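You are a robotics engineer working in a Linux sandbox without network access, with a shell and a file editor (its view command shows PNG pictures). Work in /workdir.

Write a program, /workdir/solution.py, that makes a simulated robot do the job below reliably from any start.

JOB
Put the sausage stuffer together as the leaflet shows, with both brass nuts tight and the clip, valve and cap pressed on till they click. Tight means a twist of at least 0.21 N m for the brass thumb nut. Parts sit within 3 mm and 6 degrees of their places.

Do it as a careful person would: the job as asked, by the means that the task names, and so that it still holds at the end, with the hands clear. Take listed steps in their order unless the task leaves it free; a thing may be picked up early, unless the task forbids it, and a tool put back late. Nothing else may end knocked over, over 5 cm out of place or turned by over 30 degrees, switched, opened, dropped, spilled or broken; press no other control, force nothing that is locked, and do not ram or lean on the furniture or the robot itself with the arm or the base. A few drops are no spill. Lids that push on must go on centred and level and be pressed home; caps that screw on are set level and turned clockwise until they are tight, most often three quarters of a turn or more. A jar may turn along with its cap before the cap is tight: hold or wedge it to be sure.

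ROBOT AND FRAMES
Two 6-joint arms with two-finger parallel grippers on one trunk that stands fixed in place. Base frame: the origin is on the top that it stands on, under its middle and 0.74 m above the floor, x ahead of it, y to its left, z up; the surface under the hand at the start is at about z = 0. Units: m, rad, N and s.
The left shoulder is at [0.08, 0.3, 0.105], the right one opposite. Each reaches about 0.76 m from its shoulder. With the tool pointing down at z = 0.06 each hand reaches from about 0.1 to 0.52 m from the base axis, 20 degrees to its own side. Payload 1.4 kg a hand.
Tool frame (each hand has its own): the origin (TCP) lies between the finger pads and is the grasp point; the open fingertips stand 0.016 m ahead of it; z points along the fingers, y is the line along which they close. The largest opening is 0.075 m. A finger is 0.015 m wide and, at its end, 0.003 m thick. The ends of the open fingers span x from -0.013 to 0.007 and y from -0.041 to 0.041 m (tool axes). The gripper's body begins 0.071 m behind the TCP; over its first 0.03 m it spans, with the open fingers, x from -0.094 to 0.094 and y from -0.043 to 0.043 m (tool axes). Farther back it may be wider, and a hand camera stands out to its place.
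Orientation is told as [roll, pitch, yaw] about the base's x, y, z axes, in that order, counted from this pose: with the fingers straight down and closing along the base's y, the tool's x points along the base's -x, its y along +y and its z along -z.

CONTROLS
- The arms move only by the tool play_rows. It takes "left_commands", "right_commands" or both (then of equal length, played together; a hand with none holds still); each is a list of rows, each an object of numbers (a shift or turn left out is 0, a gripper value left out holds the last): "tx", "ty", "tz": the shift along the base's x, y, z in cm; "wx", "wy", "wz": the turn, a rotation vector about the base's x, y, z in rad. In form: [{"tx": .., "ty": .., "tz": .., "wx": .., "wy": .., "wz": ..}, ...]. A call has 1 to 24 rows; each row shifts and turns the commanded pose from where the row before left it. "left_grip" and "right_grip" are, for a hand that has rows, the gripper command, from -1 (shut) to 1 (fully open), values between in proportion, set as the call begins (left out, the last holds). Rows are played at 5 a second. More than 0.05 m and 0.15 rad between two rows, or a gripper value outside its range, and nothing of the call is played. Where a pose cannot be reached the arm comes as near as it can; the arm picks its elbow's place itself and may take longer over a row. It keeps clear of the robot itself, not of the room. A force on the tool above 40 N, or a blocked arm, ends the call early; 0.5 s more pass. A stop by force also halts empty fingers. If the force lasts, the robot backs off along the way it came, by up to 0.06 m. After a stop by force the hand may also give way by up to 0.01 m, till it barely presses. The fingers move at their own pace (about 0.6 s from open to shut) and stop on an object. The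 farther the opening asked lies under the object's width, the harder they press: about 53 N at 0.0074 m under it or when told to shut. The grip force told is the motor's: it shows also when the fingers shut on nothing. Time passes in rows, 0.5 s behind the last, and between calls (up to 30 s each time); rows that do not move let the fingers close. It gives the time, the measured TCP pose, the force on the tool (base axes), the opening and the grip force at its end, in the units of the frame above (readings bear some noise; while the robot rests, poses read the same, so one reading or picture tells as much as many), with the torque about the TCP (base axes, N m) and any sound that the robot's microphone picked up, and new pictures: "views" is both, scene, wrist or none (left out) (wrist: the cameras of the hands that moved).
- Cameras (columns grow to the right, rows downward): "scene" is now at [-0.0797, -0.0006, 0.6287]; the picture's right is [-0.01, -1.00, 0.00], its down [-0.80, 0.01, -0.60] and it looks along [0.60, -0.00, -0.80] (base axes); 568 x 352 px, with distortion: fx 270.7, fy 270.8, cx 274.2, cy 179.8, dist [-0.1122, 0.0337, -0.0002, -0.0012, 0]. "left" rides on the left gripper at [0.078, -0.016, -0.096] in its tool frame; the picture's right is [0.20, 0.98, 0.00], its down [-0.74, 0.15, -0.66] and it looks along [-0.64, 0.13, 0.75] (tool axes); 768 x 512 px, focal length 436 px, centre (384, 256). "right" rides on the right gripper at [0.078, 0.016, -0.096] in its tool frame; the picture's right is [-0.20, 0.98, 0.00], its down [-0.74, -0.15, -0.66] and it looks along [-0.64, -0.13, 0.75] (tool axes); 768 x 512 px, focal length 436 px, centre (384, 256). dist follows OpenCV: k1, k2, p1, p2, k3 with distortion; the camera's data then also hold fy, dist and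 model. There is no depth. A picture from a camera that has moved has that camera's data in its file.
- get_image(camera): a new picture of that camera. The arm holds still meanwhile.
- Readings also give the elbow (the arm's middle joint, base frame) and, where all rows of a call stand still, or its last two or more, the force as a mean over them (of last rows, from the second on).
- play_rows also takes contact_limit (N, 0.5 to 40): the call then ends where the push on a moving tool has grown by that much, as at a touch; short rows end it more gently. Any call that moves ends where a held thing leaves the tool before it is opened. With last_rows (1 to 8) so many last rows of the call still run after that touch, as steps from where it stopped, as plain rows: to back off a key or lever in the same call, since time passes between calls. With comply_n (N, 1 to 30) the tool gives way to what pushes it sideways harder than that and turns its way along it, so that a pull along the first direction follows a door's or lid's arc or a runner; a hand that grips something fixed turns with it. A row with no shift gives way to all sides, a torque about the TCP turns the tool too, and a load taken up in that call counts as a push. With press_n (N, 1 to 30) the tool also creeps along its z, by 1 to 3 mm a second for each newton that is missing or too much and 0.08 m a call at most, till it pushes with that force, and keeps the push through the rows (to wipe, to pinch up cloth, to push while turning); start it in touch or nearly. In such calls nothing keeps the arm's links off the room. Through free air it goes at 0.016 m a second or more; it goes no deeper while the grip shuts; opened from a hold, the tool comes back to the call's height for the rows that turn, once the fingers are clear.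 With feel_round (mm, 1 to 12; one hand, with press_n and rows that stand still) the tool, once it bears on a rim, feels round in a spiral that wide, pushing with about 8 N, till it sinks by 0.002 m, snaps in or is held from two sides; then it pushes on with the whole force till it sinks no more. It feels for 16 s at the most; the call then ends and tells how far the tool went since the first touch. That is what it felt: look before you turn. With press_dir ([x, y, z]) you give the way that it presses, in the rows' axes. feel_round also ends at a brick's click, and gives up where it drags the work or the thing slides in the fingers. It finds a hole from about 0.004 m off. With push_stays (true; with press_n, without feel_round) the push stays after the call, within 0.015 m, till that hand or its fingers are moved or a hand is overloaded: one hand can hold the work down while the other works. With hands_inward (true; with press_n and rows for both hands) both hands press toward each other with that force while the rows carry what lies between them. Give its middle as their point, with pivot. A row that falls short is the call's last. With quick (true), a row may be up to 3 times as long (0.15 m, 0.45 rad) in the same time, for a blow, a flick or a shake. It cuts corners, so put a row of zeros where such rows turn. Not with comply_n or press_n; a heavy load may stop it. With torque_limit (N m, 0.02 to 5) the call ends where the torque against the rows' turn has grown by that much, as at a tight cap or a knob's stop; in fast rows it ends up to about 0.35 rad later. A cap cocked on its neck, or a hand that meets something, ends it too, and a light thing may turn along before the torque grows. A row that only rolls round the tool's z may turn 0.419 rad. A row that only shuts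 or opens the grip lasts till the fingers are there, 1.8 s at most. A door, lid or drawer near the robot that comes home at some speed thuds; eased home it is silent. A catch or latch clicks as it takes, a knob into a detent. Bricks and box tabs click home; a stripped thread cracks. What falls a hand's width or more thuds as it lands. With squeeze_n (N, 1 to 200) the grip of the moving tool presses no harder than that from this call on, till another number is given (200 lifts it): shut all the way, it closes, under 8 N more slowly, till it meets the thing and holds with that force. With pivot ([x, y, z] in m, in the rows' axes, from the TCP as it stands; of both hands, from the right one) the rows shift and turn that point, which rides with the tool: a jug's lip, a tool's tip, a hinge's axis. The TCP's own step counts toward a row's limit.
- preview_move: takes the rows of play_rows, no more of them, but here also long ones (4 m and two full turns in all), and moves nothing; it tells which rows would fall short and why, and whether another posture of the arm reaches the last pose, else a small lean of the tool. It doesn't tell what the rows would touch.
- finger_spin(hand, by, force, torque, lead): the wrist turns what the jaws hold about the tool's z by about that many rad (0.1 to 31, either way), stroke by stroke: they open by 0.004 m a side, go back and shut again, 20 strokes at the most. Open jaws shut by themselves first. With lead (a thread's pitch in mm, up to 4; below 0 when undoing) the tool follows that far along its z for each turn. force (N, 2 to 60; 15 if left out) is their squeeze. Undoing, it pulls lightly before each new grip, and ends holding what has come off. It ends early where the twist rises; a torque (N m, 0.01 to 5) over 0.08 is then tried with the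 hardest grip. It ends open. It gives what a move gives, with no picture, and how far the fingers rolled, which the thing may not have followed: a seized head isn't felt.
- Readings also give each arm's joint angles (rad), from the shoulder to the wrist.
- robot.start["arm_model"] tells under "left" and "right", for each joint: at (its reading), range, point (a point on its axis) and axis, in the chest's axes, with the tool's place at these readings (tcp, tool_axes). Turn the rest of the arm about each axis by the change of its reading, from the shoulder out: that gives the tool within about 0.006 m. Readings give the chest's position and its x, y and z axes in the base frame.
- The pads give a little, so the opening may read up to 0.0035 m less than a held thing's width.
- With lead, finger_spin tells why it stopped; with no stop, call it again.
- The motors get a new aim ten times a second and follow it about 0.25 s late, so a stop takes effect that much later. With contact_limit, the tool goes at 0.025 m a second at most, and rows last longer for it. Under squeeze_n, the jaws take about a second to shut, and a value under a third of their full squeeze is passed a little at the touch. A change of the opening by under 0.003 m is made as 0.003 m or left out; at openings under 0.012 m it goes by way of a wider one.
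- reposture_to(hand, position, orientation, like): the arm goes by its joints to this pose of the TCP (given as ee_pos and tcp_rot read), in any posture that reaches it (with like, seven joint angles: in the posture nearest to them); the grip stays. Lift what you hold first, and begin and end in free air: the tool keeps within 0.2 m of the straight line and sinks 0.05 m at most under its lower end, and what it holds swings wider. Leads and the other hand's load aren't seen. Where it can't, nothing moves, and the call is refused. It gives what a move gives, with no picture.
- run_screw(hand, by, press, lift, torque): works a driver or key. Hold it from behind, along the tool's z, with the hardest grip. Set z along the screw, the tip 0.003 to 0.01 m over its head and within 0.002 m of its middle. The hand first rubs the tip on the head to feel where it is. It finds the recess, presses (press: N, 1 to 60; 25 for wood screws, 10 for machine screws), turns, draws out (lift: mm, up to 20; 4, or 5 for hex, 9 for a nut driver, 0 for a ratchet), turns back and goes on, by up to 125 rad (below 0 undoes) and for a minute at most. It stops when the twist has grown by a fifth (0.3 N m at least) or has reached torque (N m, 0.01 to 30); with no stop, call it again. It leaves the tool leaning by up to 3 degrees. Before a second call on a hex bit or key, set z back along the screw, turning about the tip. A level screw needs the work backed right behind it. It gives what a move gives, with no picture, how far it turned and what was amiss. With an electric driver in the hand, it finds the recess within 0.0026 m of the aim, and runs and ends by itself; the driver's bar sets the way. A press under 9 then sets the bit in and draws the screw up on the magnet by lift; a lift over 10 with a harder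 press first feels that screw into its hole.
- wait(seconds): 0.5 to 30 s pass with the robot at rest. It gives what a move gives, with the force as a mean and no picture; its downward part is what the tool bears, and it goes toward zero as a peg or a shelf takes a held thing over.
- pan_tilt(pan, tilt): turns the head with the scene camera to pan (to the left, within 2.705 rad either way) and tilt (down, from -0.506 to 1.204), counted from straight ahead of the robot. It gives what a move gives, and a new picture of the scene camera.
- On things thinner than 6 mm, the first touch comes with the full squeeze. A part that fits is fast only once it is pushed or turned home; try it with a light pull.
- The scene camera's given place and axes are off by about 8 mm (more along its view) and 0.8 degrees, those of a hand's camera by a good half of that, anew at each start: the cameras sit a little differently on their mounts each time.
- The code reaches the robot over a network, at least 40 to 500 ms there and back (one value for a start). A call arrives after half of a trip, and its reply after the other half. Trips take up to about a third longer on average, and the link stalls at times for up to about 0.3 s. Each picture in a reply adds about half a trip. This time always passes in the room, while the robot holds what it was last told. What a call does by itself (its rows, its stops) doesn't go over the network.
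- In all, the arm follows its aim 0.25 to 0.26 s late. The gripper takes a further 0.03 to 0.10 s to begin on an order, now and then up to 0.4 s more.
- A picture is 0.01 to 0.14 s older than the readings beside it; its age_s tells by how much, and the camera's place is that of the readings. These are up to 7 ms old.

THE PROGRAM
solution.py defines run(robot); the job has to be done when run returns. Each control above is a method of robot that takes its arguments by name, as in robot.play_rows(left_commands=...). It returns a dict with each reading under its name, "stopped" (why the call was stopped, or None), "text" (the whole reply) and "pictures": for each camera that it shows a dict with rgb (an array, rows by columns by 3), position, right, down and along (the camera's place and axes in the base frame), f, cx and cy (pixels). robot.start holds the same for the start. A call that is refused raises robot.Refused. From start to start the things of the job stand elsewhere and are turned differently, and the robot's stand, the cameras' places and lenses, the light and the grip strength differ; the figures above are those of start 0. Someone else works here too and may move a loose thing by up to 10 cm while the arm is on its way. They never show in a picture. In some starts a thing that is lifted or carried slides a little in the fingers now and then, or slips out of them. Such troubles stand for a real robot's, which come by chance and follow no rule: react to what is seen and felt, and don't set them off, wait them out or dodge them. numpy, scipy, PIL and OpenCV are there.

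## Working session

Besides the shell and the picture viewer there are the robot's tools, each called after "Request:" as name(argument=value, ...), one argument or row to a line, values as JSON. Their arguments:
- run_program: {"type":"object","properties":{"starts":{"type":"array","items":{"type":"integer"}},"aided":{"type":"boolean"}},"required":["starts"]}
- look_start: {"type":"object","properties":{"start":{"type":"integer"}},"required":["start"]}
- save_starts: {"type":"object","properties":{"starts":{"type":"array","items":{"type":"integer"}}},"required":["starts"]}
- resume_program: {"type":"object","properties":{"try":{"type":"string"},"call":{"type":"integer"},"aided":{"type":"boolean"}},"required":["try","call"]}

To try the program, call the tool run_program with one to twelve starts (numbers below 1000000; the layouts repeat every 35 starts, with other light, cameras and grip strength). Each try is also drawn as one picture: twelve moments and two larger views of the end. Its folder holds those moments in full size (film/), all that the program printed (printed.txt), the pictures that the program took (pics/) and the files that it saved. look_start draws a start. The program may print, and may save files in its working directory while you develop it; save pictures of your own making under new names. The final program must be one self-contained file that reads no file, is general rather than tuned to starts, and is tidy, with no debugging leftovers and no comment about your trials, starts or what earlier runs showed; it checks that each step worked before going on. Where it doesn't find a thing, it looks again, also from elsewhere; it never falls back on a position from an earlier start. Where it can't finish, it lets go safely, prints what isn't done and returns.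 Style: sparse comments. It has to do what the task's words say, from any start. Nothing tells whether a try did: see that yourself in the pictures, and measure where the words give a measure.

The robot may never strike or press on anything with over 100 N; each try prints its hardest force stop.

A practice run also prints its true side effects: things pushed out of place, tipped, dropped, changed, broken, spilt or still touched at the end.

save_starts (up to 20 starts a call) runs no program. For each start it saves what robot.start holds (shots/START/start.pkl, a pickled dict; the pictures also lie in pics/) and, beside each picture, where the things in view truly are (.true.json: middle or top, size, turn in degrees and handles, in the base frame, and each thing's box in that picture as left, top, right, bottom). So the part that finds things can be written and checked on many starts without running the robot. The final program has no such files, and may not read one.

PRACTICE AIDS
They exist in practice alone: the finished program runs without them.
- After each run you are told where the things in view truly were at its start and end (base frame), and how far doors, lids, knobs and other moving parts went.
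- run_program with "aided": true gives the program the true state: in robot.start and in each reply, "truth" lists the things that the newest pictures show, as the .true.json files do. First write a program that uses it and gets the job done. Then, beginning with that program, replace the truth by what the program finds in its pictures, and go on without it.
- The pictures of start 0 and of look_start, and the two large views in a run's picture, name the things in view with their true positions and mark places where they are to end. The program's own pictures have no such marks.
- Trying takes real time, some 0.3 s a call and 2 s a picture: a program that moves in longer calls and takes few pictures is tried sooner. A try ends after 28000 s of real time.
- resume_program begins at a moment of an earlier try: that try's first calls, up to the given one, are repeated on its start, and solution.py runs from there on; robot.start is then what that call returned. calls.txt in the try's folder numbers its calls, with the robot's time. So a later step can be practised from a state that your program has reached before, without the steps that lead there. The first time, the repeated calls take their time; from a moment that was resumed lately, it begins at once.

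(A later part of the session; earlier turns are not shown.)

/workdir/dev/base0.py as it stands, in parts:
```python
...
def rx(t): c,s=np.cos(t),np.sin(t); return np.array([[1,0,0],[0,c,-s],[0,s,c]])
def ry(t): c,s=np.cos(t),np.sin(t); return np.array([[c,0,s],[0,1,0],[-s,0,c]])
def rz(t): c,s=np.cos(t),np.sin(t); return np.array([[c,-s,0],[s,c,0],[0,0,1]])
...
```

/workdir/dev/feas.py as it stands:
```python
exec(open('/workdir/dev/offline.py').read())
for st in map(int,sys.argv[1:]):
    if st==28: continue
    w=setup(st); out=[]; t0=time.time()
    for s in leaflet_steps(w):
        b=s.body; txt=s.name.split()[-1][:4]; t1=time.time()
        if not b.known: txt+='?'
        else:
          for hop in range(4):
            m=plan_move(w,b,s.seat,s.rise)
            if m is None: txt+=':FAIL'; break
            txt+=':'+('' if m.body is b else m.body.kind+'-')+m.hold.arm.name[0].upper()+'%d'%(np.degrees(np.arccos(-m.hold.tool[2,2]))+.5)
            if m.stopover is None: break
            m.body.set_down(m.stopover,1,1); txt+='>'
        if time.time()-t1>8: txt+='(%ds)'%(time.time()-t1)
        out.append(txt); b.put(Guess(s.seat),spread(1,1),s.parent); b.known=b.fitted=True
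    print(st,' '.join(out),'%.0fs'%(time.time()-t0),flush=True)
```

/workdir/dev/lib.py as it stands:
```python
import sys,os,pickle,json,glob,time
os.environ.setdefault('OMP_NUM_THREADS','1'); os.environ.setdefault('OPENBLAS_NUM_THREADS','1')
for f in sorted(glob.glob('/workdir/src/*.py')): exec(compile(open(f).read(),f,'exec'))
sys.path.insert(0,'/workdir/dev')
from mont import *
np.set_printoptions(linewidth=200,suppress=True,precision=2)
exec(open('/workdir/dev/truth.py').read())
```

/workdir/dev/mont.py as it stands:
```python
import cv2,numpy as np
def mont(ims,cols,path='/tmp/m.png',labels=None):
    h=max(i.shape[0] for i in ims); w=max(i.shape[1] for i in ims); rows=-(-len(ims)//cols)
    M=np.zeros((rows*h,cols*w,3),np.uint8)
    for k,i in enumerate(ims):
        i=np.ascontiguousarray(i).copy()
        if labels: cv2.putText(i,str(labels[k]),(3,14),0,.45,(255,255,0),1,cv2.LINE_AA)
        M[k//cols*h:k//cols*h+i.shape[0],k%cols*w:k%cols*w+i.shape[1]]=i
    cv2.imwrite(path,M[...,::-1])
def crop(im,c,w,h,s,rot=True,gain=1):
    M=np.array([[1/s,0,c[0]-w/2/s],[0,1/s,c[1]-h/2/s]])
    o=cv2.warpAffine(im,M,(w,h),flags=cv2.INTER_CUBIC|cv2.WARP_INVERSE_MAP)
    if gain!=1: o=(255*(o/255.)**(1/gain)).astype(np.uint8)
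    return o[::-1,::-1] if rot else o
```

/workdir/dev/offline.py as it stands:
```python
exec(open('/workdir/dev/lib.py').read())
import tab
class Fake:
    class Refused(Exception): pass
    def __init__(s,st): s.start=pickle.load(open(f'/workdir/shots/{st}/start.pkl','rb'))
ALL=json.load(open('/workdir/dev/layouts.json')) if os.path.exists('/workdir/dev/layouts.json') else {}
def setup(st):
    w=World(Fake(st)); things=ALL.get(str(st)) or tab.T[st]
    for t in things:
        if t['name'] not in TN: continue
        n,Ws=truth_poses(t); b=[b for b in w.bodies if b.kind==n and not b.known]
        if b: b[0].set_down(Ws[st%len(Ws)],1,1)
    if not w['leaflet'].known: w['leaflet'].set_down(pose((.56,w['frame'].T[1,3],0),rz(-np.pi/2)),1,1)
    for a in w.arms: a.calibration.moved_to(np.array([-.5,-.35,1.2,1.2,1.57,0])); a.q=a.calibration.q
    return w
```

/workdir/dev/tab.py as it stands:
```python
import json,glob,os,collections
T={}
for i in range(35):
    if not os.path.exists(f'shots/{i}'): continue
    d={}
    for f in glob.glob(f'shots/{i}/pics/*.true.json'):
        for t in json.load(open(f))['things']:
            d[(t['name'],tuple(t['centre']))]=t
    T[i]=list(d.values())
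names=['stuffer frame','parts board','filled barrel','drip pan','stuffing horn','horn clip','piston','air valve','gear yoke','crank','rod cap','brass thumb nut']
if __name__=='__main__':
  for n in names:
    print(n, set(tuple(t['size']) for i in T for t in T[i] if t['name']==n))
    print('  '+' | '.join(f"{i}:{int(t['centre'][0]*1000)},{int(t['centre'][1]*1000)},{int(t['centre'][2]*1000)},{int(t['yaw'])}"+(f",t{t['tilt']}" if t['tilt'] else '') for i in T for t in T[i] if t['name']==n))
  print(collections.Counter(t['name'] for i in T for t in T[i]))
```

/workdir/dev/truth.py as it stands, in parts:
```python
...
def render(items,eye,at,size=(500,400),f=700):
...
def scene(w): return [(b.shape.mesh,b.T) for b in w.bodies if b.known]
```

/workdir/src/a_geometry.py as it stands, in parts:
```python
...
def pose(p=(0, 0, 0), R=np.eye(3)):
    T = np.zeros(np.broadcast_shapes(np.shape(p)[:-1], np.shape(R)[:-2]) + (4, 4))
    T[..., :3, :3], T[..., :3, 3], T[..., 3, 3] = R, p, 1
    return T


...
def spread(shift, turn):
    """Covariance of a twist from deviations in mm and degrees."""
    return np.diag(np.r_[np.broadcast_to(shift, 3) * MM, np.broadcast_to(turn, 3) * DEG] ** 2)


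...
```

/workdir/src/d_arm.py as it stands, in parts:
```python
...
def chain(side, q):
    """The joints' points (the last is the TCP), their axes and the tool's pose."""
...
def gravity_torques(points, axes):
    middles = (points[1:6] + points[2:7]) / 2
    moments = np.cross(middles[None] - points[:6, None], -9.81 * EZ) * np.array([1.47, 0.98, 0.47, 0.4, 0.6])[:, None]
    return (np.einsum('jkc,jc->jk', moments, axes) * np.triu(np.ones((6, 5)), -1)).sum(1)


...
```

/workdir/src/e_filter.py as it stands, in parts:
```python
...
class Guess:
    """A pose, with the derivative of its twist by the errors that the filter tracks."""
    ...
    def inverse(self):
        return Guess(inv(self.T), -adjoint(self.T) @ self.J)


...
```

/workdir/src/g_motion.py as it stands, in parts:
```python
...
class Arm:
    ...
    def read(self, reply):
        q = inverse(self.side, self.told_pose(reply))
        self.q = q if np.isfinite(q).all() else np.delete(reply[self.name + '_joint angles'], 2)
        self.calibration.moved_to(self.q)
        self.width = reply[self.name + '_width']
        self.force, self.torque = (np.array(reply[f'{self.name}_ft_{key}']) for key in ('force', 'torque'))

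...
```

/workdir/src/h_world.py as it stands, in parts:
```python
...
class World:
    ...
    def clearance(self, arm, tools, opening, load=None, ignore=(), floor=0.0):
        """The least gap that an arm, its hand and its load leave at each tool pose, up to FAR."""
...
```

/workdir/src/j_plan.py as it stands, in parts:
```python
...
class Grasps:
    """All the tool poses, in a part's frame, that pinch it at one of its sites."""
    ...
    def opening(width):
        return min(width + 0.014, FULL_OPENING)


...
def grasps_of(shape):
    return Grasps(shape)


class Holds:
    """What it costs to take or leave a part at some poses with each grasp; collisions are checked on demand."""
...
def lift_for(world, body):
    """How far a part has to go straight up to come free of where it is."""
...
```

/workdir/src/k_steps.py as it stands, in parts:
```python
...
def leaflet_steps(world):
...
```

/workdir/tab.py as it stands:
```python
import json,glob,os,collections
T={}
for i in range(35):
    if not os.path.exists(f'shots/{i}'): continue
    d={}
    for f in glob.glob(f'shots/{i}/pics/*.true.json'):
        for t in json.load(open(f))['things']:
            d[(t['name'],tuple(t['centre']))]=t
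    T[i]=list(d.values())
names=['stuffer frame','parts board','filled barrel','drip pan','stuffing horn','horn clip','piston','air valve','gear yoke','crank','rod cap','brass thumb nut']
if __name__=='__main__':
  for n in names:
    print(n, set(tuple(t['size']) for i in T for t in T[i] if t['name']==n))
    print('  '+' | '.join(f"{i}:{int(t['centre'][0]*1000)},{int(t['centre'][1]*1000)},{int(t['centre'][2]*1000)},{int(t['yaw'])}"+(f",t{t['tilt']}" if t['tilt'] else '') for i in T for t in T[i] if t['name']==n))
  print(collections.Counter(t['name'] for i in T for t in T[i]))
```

```bash
cd /workdir; (timeout 570 python3 dev/feas.py 12 13 14 15 16 17 18 19 20 21 22 > /tmp/f1.txt 2>&1 &  timeout 570 python3 dev/feas.py 23 24 25 26 27 29 30 31 32 33 34 > /tmp/f2.txt 2>&1; wait); cat /tmp/f1.txt /tmp/f2.txt
```

```text
12 pan:L0 barr:L20 horn:L10>:R20 clip:L30 pist:L20 valv:R80 yoke:R40 nut:R40 nut:R30 rod:R50 cap:R40 cran:R10>:R30 29s
13 pan:L0 barr:L30 horn:L20>:L0>:R30 clip:L30 pist:L10>:L20 valv:R90>:R50(15s) yoke:L30 nut:L30 nut:R40 rod:L40 cap:L40 cran:R30>:R40 32s
14 pan:R10 barr:L20 horn:L10>:R10 clip:L0>:R10 pist:L10>:R10 valv:R90>:R50(11s) yoke:L50 nut:R20 nut:R30 rod:R40 cap:R30 cran? 26s
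15 pan? barr:L20 horn:L20>:R20 clip:L30 pist:L20 valv:R100>:R50(20s) yoke:R0>:L30 nut:L40 nut:R30 rod:L50 cap:R20>:L40(14s) cran:R30 45s
16 pan:L0 barr:L30>:L30 horn:L40 clip:L20 pist:L20 valv:L70 yoke:L30 nut:L40 nut:L30 rod:L50 cap:L40 cran:L0>:R50 21s
17 pan? barr:L20 horn:L20>:R40 clip:L30>:L30 pist:L30 valv:R100>:R50(17s) yoke:R0>:L40 nut:R40 nut:R30 rod:L50 cap:L40 cran:R30 38s
18 pan:L10 barr:L30 horn:L40 clip:L30 pist:L20>:R30 valv:R70>:L50(17s) yoke:L40 nut:R40 nut? rod:R50 cap:R40 cran:R0>:R40 29s
19 pan:L0 barr:L30 horn:L40 clip? pist:L10>:L20 valv:L70(8s) yoke:R40 nut:FAIL nut:R30 rod:L50 cap:R40 cran:R0>:R30 23s
20 pan:L0 barr:L30 horn:R50>:R10>:R30 clip:L30 pist:L20 valv:R70 yoke:R40 nut:rod-R80>:R40 nut:R30 rod:R80 cap:L40 cran:R0>:R40 31s
21 pan:R0 barr:L20>:R20 horn:L40 clip:L30 pist:L10>:R20 valv:FAIL yoke:R0>:R40 nut:L30 nut:R40 rod:R50 cap:R40 cran:R40 15s
22 pan:L20 barr:L40>:L30 horn:L40 clip:L0>:L30 pist:L20 valv:rod-R80>:R50>:L70(17s) yoke:L0>:L30 nut:L30 nut:L30 rod:R90>:L80 cap:L40 cran:L30 33s
23 pan:L0 barr:L20>:L20 horn:L40 clip:L0>:L30 pist:L20 valv:L50 yoke:L40 nut:R40 nut:R40 rod:L50 cap:R50 cran:R0>:R40 31s
24 pan:L0 barr:L20 horn:L10>:R20 clip:L30 pist:L30>:L20 valv:R70 yoke:R0>:L30 nut:L50 nut:R30 rod:L40 cap:R70 cran:R0>:R40 22s
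25 pan:L0 barr:L20 horn:L40 clip:L30 pist:L20>:L20 valv:FAIL yoke:R0>:L30 nut:R50 nut:R30 rod:L50 cap:L40 cran:R10>:R30 15s
26 pan:L10 barr:L20 horn:L30 clip? pist:L30 valv:FAIL yoke:L0>:L30 nut:L30 nut:L60 rod:L40 cap:L30 cran:R0>:R50 10s
27 pan:L0 barr:L30 horn:L40 clip:L30 pist:L10 valv:R100>:L50(18s) yoke:R0>:L30 nut:R50 nut:R20 rod:R40 cap:R30 cran:R30 28s
29 pan:L10 barr:L20 horn:L40 clip:L30 pist:L20 valv:rod-R80>:R50>:R50(17s) yoke:L30 nut:L20 nut:R40 rod:R80 cap:L40 cran:R0>:R40 33s
30 pan:L10 barr:L30 horn? clip:L30 pist:L20 valv:R70 yoke:L30 nut:R20>:L20(8s) nut:R40 rod:L40 cap:L40 cran:R0>:R40 23s
31 pan:L10 barr:L20 horn:L20>:R40 clip:L30 pist:L30 valv:R70 yoke:L40 nut:R80 nut:R30 rod:L50 cap:R40 cran:R0>:R40 20s
32 pan:L20 barr:R30 horn:L40 clip:L30 pist:L30 valv:R50 yoke:L50 nut:R30 nut:R30 rod:R50 cap:R40 cran:R30 16s
33 pan:L0 barr:R30 horn:L30 clip:L30 pist:L20 valv:R80>:R50(17s) yoke:L40 nut:FAIL nut:R30 rod:L50 cap:R40 cran:R30 27s
34 pan:L0 barr:L20 horn:L20>:L20>:R30 clip:L30 pist? valv:L50 yoke:R0>:L30 nut:L40 nut:R40 rod:L40 cap:R20>:L30(10s) cran:L40 25s
```

```bash
cd /workdir; cat > /tmp/d5.py <<'E'
exec(open('/workdir/dev/offline.py').read())
ims=[];lab=[]
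for st,i in ((0,11),(2,2),(7,4),(19,7),(21,5),(25,5),(26,5),(33,7),(22,5)):
    w=setup(st); S=leaflet_steps(w)
    for s in S[:i]: s.body.put(Guess(s.seat),spread(1,1),s.parent); s.body.known=s.body.fitted=True
    s=S[i]; b=s.body; g=grasps_of(b.shape); extra=[]
    if st==0: b.put(Guess(s.seat),spread(1,1),s.parent)
    print(st,b.kind,b.T[:3,3],b.T[2,:3])
    for arm in w.arms:
        H=Holds(w,arm,b,b.T@b.shape.alike,s.rise if st==0 else lift_for(w,b),st!=0); r,c=np.nonzero(np.isfinite(H.cost)); print('  ',arm.name,len(r),end=' ')
        if len(r):
            k=np.random.default_rng(0).permutation(len(r))[:500]; r,c=r[k],c[k]
            T=H.parts[r]@g.poses[c]; op=Grasps.opening(g.widths[0]); gap=w.clearance(arm,T,op,ignore=(b,)); k=gap.argmax(); print(why(w,arm,T[k],op,(b,)),end='')
        print()
    p=b.middle; ims.append(render(scene(w),p+(-.15,0,.35),p,(450,330),450)); lab.append(f'{st} {b.kind}')
mont(ims,3,labels=lab)
E
python3 /tmp/d5.py
```

```text
0 crank [0.44 0.05 0.17] [0. 0. 1.]
   left 15 rod10 -5.1 cap11 -4.8 all -5.1
   right 54 board2 41.6 yoke4 58.3 all 58.3
2 horn [0.22 0.35 0.02] [0.   0.13 0.99]
   left 113 floor 7.5 clip9 64.1 all 0.8
   right 0 
7 piston [0.16 0.31 0.  ] [0. 0. 1.]
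   left 484 floor 23.1 cap11 66.6 all -6.1
   right 51 floor 21.1 rod10 52.4 all -17.4
19 nut [ 0.57 -0.16  0.  ] [0. 0. 1.]
   left 0 
   right 206 floor 4.9 leaflet1 5.3 all 1.3
21 valve [ 0.48 -0.16  0.01] [0. 1. 0.]
   left 2 frame0 -11.5 floor 1.7 all -11.5
   right 36 frame0 1.2 floor 2.9 all 1.2
25 valve [ 0.39 -0.35  0.01] [0. 1. 0.]
   left 0 
   right 67 board2 0.9 floor 3.0 all 0.9
26 valve [0.51 0.26 0.01] [0. 1. 0.]
   left 36 barrel3 -16.6 piston5 -16.5 all -16.6
   right 0 
33 nut [ 0.59 -0.17  0.  ] [0. 0. 1.]
   left 0 
   right 139 leaflet1 0.7 floor 3.5 all -3.3
22 valve [0.47 0.13 0.01] [0. 1. 0.]
   left 141 piston5 -6.5 barrel3 -6.4 all -6.5
   right 3 rod10 -6.4 floor 1.6 all -6.4
```

View /tmp/m.png

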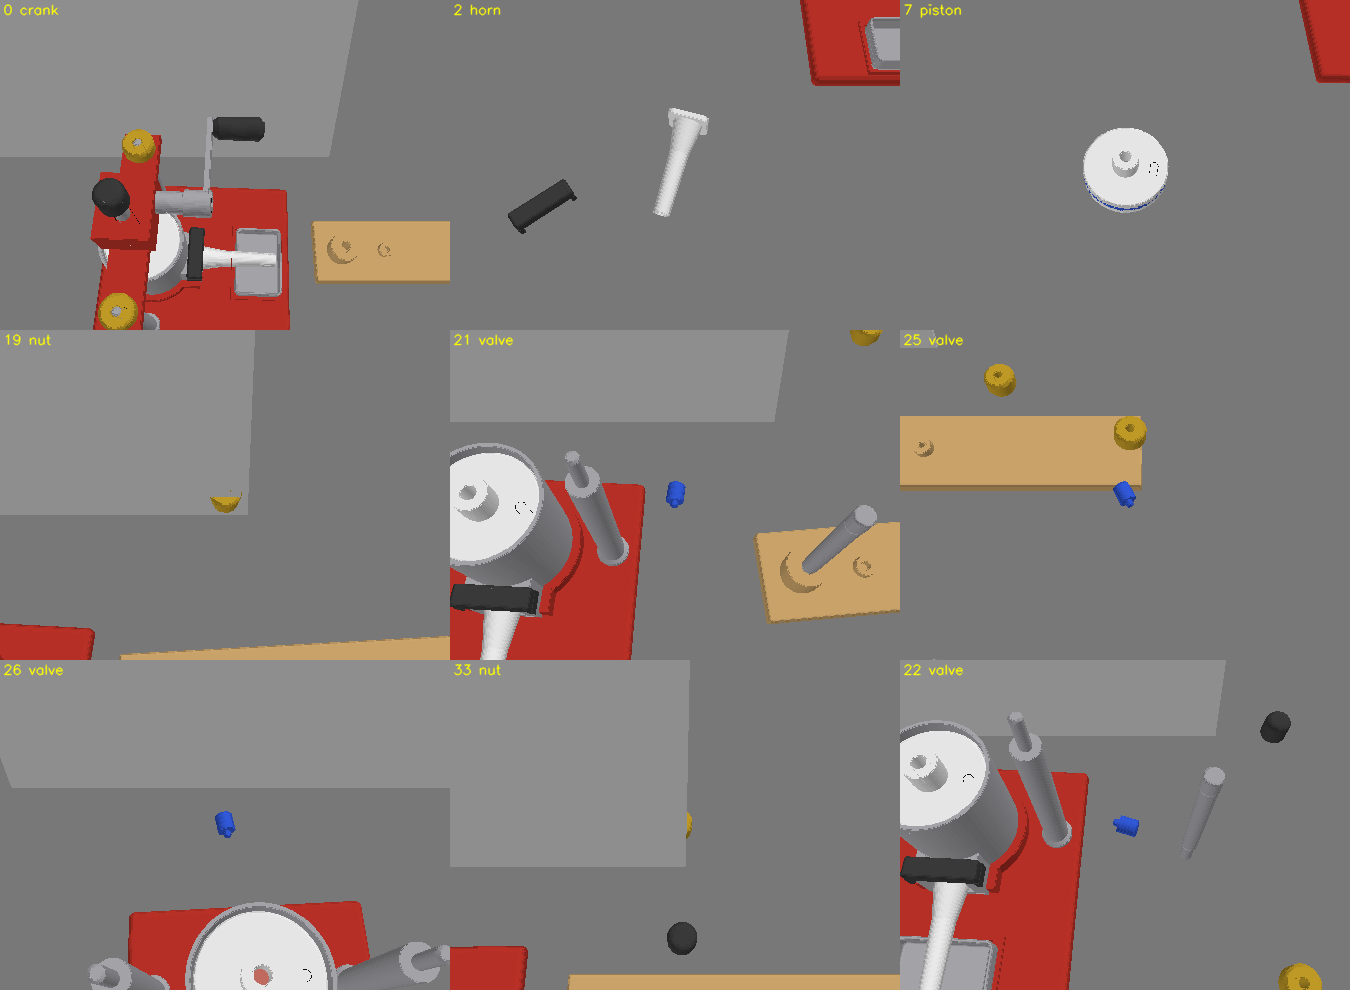

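```bash
cd /workdir; ls runs/010* runs/011* | head -30; cat solution.py | tail -60; python3 - <<'E'
import pickle,glob
f=glob.glob('/workdir/runs/011*/log.pkl')[0]; L=pickle.load(open(f,'rb')); print(len(L)); 
for c,kw,r in L[5:7]: print(c,kw); print(r['text']); print(r.keys())
E
```

```text
runs/010_start12:
calls.txt
film
film.png
pics
printed.txt
q.pkl
solution.py

runs/011_start12:
calls.txt
film
film.png
pics
printed.txt
q.pkl
solution.py
        r=getattr(s.r,name)(**kw); s.last={**s.last,**r}; s.log.append((name,kw,s.last)); return s.last
    def rows(s,poses):
        out=[]
        for (p0,Ra),(p1,Rb) in zip(poses,poses[1:]):
            d=(p1-p0)*100; w=Rot.from_matrix(Rb@Ra.T).as_rotvec()
            out.append(dict(tx=d[0],ty=d[1],tz=d[2],wx=w[0],wy=w[1],wz=w[2]))
        return out
    def go(s,h,p,R,views='none',grip=None,say=True):
        q1=ik(h,p,R)
        if margin(q1)<0.02: print('unreachable',h,p,q1); return False
        q0=ik(h,*s.pose(h))
        for n in range(2,100):
            rows=s.rows([fk(h,q0+(q1-q0)*t) for t in np.linspace(0,1,n)])
            if all(np.linalg.norm([r['tx'],r['ty'],r['tz']])<4 and np.linalg.norm([r['wx'],r['wy'],r['wz']])<.13 for r in rows): break
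        rows+=[{'tx':0}]
        for i in range(0,len(rows),24):
            kw={h+'_commands':rows[i:i+24],'views':views if i+24>=len(rows) else 'none'}
            if grip is not None: kw[h+'_grip']=grip
            s.call('play_rows',**kw)
        q,Rq=s.pose(h)
        if say: print(len(s.log),h,'err',np.round((q-p)*1000,1),np.round(np.degrees(Rot.from_matrix(Rq@R.T).as_rotvec()),2),s.last['stopped'],s.last[h+'_ft_force'],s.last['time_s'])
        return True
    def dump(s): pickle.dump(s.log,open('log.pkl','wb'))
def viewpose(h,t,dist,pit,yaw,px=(384,130),roll=0):
    R=rpy2R([roll,-pit,yaw]); d=np.array([(px[0]-384)/436.4,(px[1]-256)/436.4,1]); d=R@camR(h)@d/np.linalg.norm(d)
    c=np.array(t)-d*dist
    return c-R@CAMP[h],R
def lowest(p,R):
    pts=[[x,y,z] for x in(-.1,.1) for y in(-.045,.045) for z in(-.071,-.13)]+[[0,.041,.016],[0,-.041,.016]]
    return (p+np.array(pts)@R.T)[:,2].min()
GP=np.array([[x,y,z] for x in np.linspace(-.1,.11,8) for y in(-.05,0,.05) for z in(-.071,-.12,-.17)]+[[x*t,y,.016-.087*t] for y in(-.045,0,.045) for t in(0,.3,.6) for x in(-.06,.01)]+[[-.044,0,-.24]])
def clear(h,q,T,rod=True):
    p,R=fk(h,q); P=p+GP@R.T; d=[P[:,2].min()-.045]
    def cyl(c,r,top): d.append(np.hypot(np.maximum(np.hypot(P[:,0]-c[0],P[:,1]-c[1])-r,0),np.maximum(P[:,2]-top,0)).min())
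    f=T['stuffer frame']
    for s in(-1,1): cyl(np.array(f['centre'])+rz(np.radians(f['yaw']))@[s*.07,.045,0],.015,.175)
    cyl(T['filled barrel']['centre'],.05,.1); cyl(T['toothed rod']['centre'],.01,.14); cyl([-.03,0],.09,.7)
    d.append((.53+P[:,2]*.2-P[:,0]).min())
    return min(d)
def run(robot):
    a=A(robot); h='right'; rng=np.random.default_rng(1); out=[]
    pc,Rc=a.pose(h)
    def to(p,R,n=1,tag='',still=0,**kw):
        nonlocal pc,Rc
        w=Rot.from_matrix(R@Rc.T).as_rotvec()/n; d=(p-pc)*100/n
        rows=[dict(tx=d[0],ty=d[1],tz=d[2],wx=w[0],wy=w[1],wz=w[2])]*n+[{'tx':0}]*still
        r=a.call('play_rows',right_commands=rows,**kw); pc,Rc=p.copy(),R.copy(); out.append((tag,pc,Rc,*a.pose(h),r['right_ft_force'],r['time_s']))
    to(np.array([.33,-.3,.18]),rpy2R([0,-.4,.3]),8,'go',1,right_grip=-1)
    for k in range(10): to(pc,Rc,1,'still')
    for k in range(6): a.call('wait',seconds=.5); out.append(('wait',pc,Rc,*a.pose(h),0,0))
    for tag,n,st,kw in (('a',1,0,{}),('b',1,3,{}),('c',4,0,{}),('d',4,3,{}),('e',2,0,dict(contact_limit=20))):
        for s in (1,-1):
            for k in range(7): to(pc+s*np.array([.0005,.0005,0]),Rc,n,tag,st,**kw)
    for tag,n,st,kw in (('f',1,0,{}),('g',4,3,{})):
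        for s in (1,-1):
            for k in range(7): to(pc+s*np.array([.0,.0,.001]),Rc,n,tag,st,**kw)
    for tag,n,st,kw in (('h',1,0,{}),('i',4,3,{})):
        for s in (1,-1):
            for k in range(7): to(pc,rz(s*.005)@Rc,n,tag,st,**kw)
    pickle.dump(out,open('q.pkl','wb'))Traceback (most recent call last):
  File "<stdin>", line 2, in <module>
IndexError: list index out of range
```

```bash
cd /workdir; ls runs/*/log.pkl runs/*/*.pkl; python3 - <<'E'
import pickle,glob
for f in sorted(glob.glob('/workdir/runs/*/log.pkl')):
    L=pickle.load(open(f,'rb')); print(f,len(L),[ (c,[k for k in kw if 'comm' not in k]) for c,kw,r in L if 'press_n' in kw or 'contact_limit' in kw][:4])
for c,kw,r in L[-3:]:
    print(c,{k:v for k,v in kw.items() if 'comm' not in k}); print(r['text']); print(r.keys())
E
```

```text
runs/003_start0/log.pkl
runs/003_start0/log.pkl
runs/004_start0/log.pkl
runs/004_start0/log.pkl
runs/005_start0/idx.pkl
runs/005_start0/log.pkl
runs/005_start0/log.pkl
runs/006_start9/idx.pkl
runs/006_start9/log.pkl
runs/006_start9/log.pkl
runs/007_start12/log.pkl
runs/007_start12/log.pkl
runs/007_start27/log.pkl
runs/007_start27/log.pkl
runs/008_start27/idx.pkl
runs/008_start27/log.pkl
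runs/008_start27/log.pkl
runs/010_start12/q.pkl
runs/011_start12/q.pklTraceback (most recent call last):
  File "<stdin>", line 3, in <module>
ValueError: too many values to unpack (expected 3)
```

```bash
cd /workdir; python3 - <<'E'
import pickle,glob
for f in sorted(glob.glob('/workdir/runs/*/log.pkl')):
    L=pickle.load(open(f,'rb')); print(f,len(L),type(L[1]),len(L[1]))
L=pickle.load(open('/workdir/runs/008_start27/log.pkl','rb'))
for e in L[-2:]:
    c,kw,r=e
    print(c,{k:v for k,v in kw.items() if 'comm' not in k}); print(r['text']); print(r.keys())
E
ls runs; cat runs/009*/printed.txt | head -70
```

```text
/workdir/runs/003_start0/log.pkl 7 <class 'dict'> 26
/workdir/runs/004_start0/log.pkl 60 <class 'tuple'> 3
/workdir/runs/005_start0/log.pkl 71 <class 'tuple'> 3
/workdir/runs/006_start9/log.pkl 34 <class 'tuple'> 3
/workdir/runs/007_start12/log.pkl 95 <class 'tuple'> 3
/workdir/runs/007_start27/log.pkl 95 <class 'tuple'> 3
/workdir/runs/008_start27/log.pkl 16 <class 'tuple'> 3
play_rows {'views': 'wrist'}
time_s: 37.7
left_ee_pos: [0.2863, 0.0348, 0.3281]
left_tcp_rot: [0.002, -1.112, -1.471]
left_ft_force: [-2.9, 0.9, -5.9]
left_ft_torque: [0.03, -0.04, 0.07]
left_width: 0.075
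left_grasp_force: 0.0
left_joint angles: [0.569, -0.175, 0.0, 1.48, 0.937, 0.791, -0.51]
left_elbow: [0.0379, 0.3139, 0.3651]
right_ee_pos: [0.3796, -0.1191, 0.3018]
right_tcp_rot: [-1.557, -0.023, 1.573]
right_ft_force: [-1.6, -2.3, 0.5]
right_ft_torque: [-0.02, 0.04, 0.05]
right_width: 0.075
right_grasp_force: 0.1
right_joint angles: [0.972, -0.264, 0.0, 2.286, -0.428, 2.541, -1.527]
right_elbow: [0.0328, -0.3399, 0.36]
left joints allow a turn about the tool's z of: [1.571, -2.618]
chest position: [0.0001, 0.0001, 0.1049]
chest axes: [[1.0, 0.0, 0.0], [0.0, 1.0, 0.0], [0.0, 0.0, 1.0]]
head pan, tilt: [0.042, 0.953]
dict_keys(['stopped', 'text', 'time_s', 'left_ee_pos', 'left_tcp_rot', 'left_ft_force', 'left_ft_torque', 'left_width', 'left_grasp_force', 'left_joint angles', 'left_elbow', 'right_ee_pos', 'right_tcp_rot', 'right_ft_force', 'right_ft_torque', 'right_width', 'right_grasp_force', 'right_joint angles', 'right_elbow', 'chest position', 'chest axes', 'head pan, tilt', 'pictures', 'arm_model', "left joints allow a turn about the tool's z of", "right joints allow a turn about the tool's z of", 'left_mean force', 'right_mean force'])
play_rows {'views': 'wrist'}
time_s: 39.7
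left_ee_pos: [0.2194, 0.0173, 0.3241]
left_tcp_rot: [-0.011, -1.086, -1.133]
left_ft_force: [1.7, 0.0, 3.2]
left_ft_torque: [0.09, 0.07, -0.07]
left_width: 0.075
left_grasp_force: 0.0
left_joint angles: [1.002, -0.405, 0.0, 1.684, 0.78, 1.443, -0.061]
left_elbow: [0.0151, 0.371, 0.348]
right_ee_pos: [0.3796, -0.119, 0.3018]
right_tcp_rot: [-1.557, -0.023, 1.573]
right_ft_force: [-0.8, -2.3, 0.0]
right_ft_torque: [-0.03, 0.05, 0.06]
right_width: 0.075
right_grasp_force: 0.1
right_joint angles: [0.972, -0.262, 0.0, 2.286, -0.428, 2.541, -1.527]
right_elbow: [0.0328, -0.3399, 0.36]
left joints allow a turn about the tool's z of: [2.094, -2.094]
chest position: [0.0001, 0.0001, 0.1049]
chest axes: [[1.0, 0.0, 0.0], [0.0, 1.0, 0.0], [0.0, 0.0, 1.0]]
head pan, tilt: [0.042, 0.953]
dict_keys(['stopped', 'text', 'time_s', 'left_ee_pos', 'left_tcp_rot', 'left_ft_force', 'left_ft_torque', 'left_width', 'left_grasp_force', 'left_joint angles', 'left_elbow', 'right_ee_pos', 'right_tcp_rot', 'right_ft_force', 'right_ft_torque', 'right_width', 'right_grasp_force', 'right_joint angles', 'right_elbow', 'chest position', 'chest axes', 'head pan, tilt', 'pictures', 'arm_model', "left joints allow a turn about the tool's z of", "right joints allow a turn about the tool's z of", 'left_mean force', 'right_mean force'])
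003_start0
004_start0
005_start0
006_start9
007_start12
007_start27
008_start27
009_start12
010_start12
011_start12
```

```bash
cd /workdir; cat > /tmp/k.py <<'E'
exec(open('/workdir/dev/lib.py').read())
def told(r,n):
    a,b,c=r[n+'_tcp_rot']; return pose(r[n+'_ee_pos'],rz(c)@ry(b)@rx(a)@TOOL_DOWN)
X=[];Y=[];Q=[]
for f in ('007_start12','007_start27','006_start9','008_start27'):
    L=pickle.load(open(f'/workdir/runs/{f}/log.pkl','rb'))
    for n,side in (('left',1),('right',-1)):
        C=told(L[0][2],n); 
        for c,kw,r in L[1:]:
            if c!='play_rows' or n+'_commands' not in kw: continue
            if r['stopped']: break
            for row in kw[n+'_commands']:
                C=pose(C[:3,3]+np.array([row.get(k,0) for k in('tx','ty','tz')])/100,rot([row.get(k,0) for k in('wx','wy','wz')])@C[:3,:3])
            q=inverse(side,told(r,n)); pts,ax,T=chain(side,q)
            J=np.c_[np.cross(ax,T[:3,3]-pts[:6]),ax]
            tau=J@np.r_[r[n+'_ft_force'],r[n+'_ft_torque']]
            X.append(inverse(side,C)-q); Y.append(tau); Q.append(gravity_torques(pts,ax))
X,Y,Q=map(np.array,(X,Y,Q)); ok=np.isfinite(X).all(1)&(abs(X).max(1)<.05); X,Y,Q=X[ok],Y[ok],Q[ok]; print(len(X))
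ims=[]
for j in range(6):
    A=np.c_[X[:,j],np.ones(len(X)),Q[:,j]]; k=np.linalg.lstsq(A,Y[:,j],rcond=None)[0]; print(j,k,'res',(A@k-Y[:,j]).std(),'tau sd',Y[:,j].std(),'lag sd',X[:,j].std()*1e3)
    im=np.full((300,300,3),255,np.uint8)
    for x,y in zip(X[:,j],Y[:,j]): cv2.circle(im,(int(150+x/.025*150),int(150-y/(2 if j<3 else .5)*150)),2,(0,0,200),-1)
    ims.append(im)
mont(ims,3)
E
python3 /tmp/k.py
```

```text
143
0 [ 1.67 -0.    0.  ] res 0.406287120199149 tau sd 0.4064737876565904 lag sd 7.385956026605709
1 [ 9.59 -0.12  0.04] res 0.5578665948209752 tau sd 0.5750196845227576 lag sd 6.773413578989298
2 [-29.53   5.88  -1.13] res 1.379999877870912 tau sd 1.443924318582563 lag sd 8.643437895830656
3 [28.52  0.21 -0.32] res 0.8867238416250559 tau sd 0.9890762146070768 lag sd 13.80983025492516
4 [ 1.3  -0.01  0.22] res 0.13726358603818803 tau sd 0.13925337798535004 lag sd 13.383054869702965
5 [-3.44  0.02 -0.59] res 0.13144324653083453 tau sd 0.14268733042371834 lag sd 16.080815803261
```

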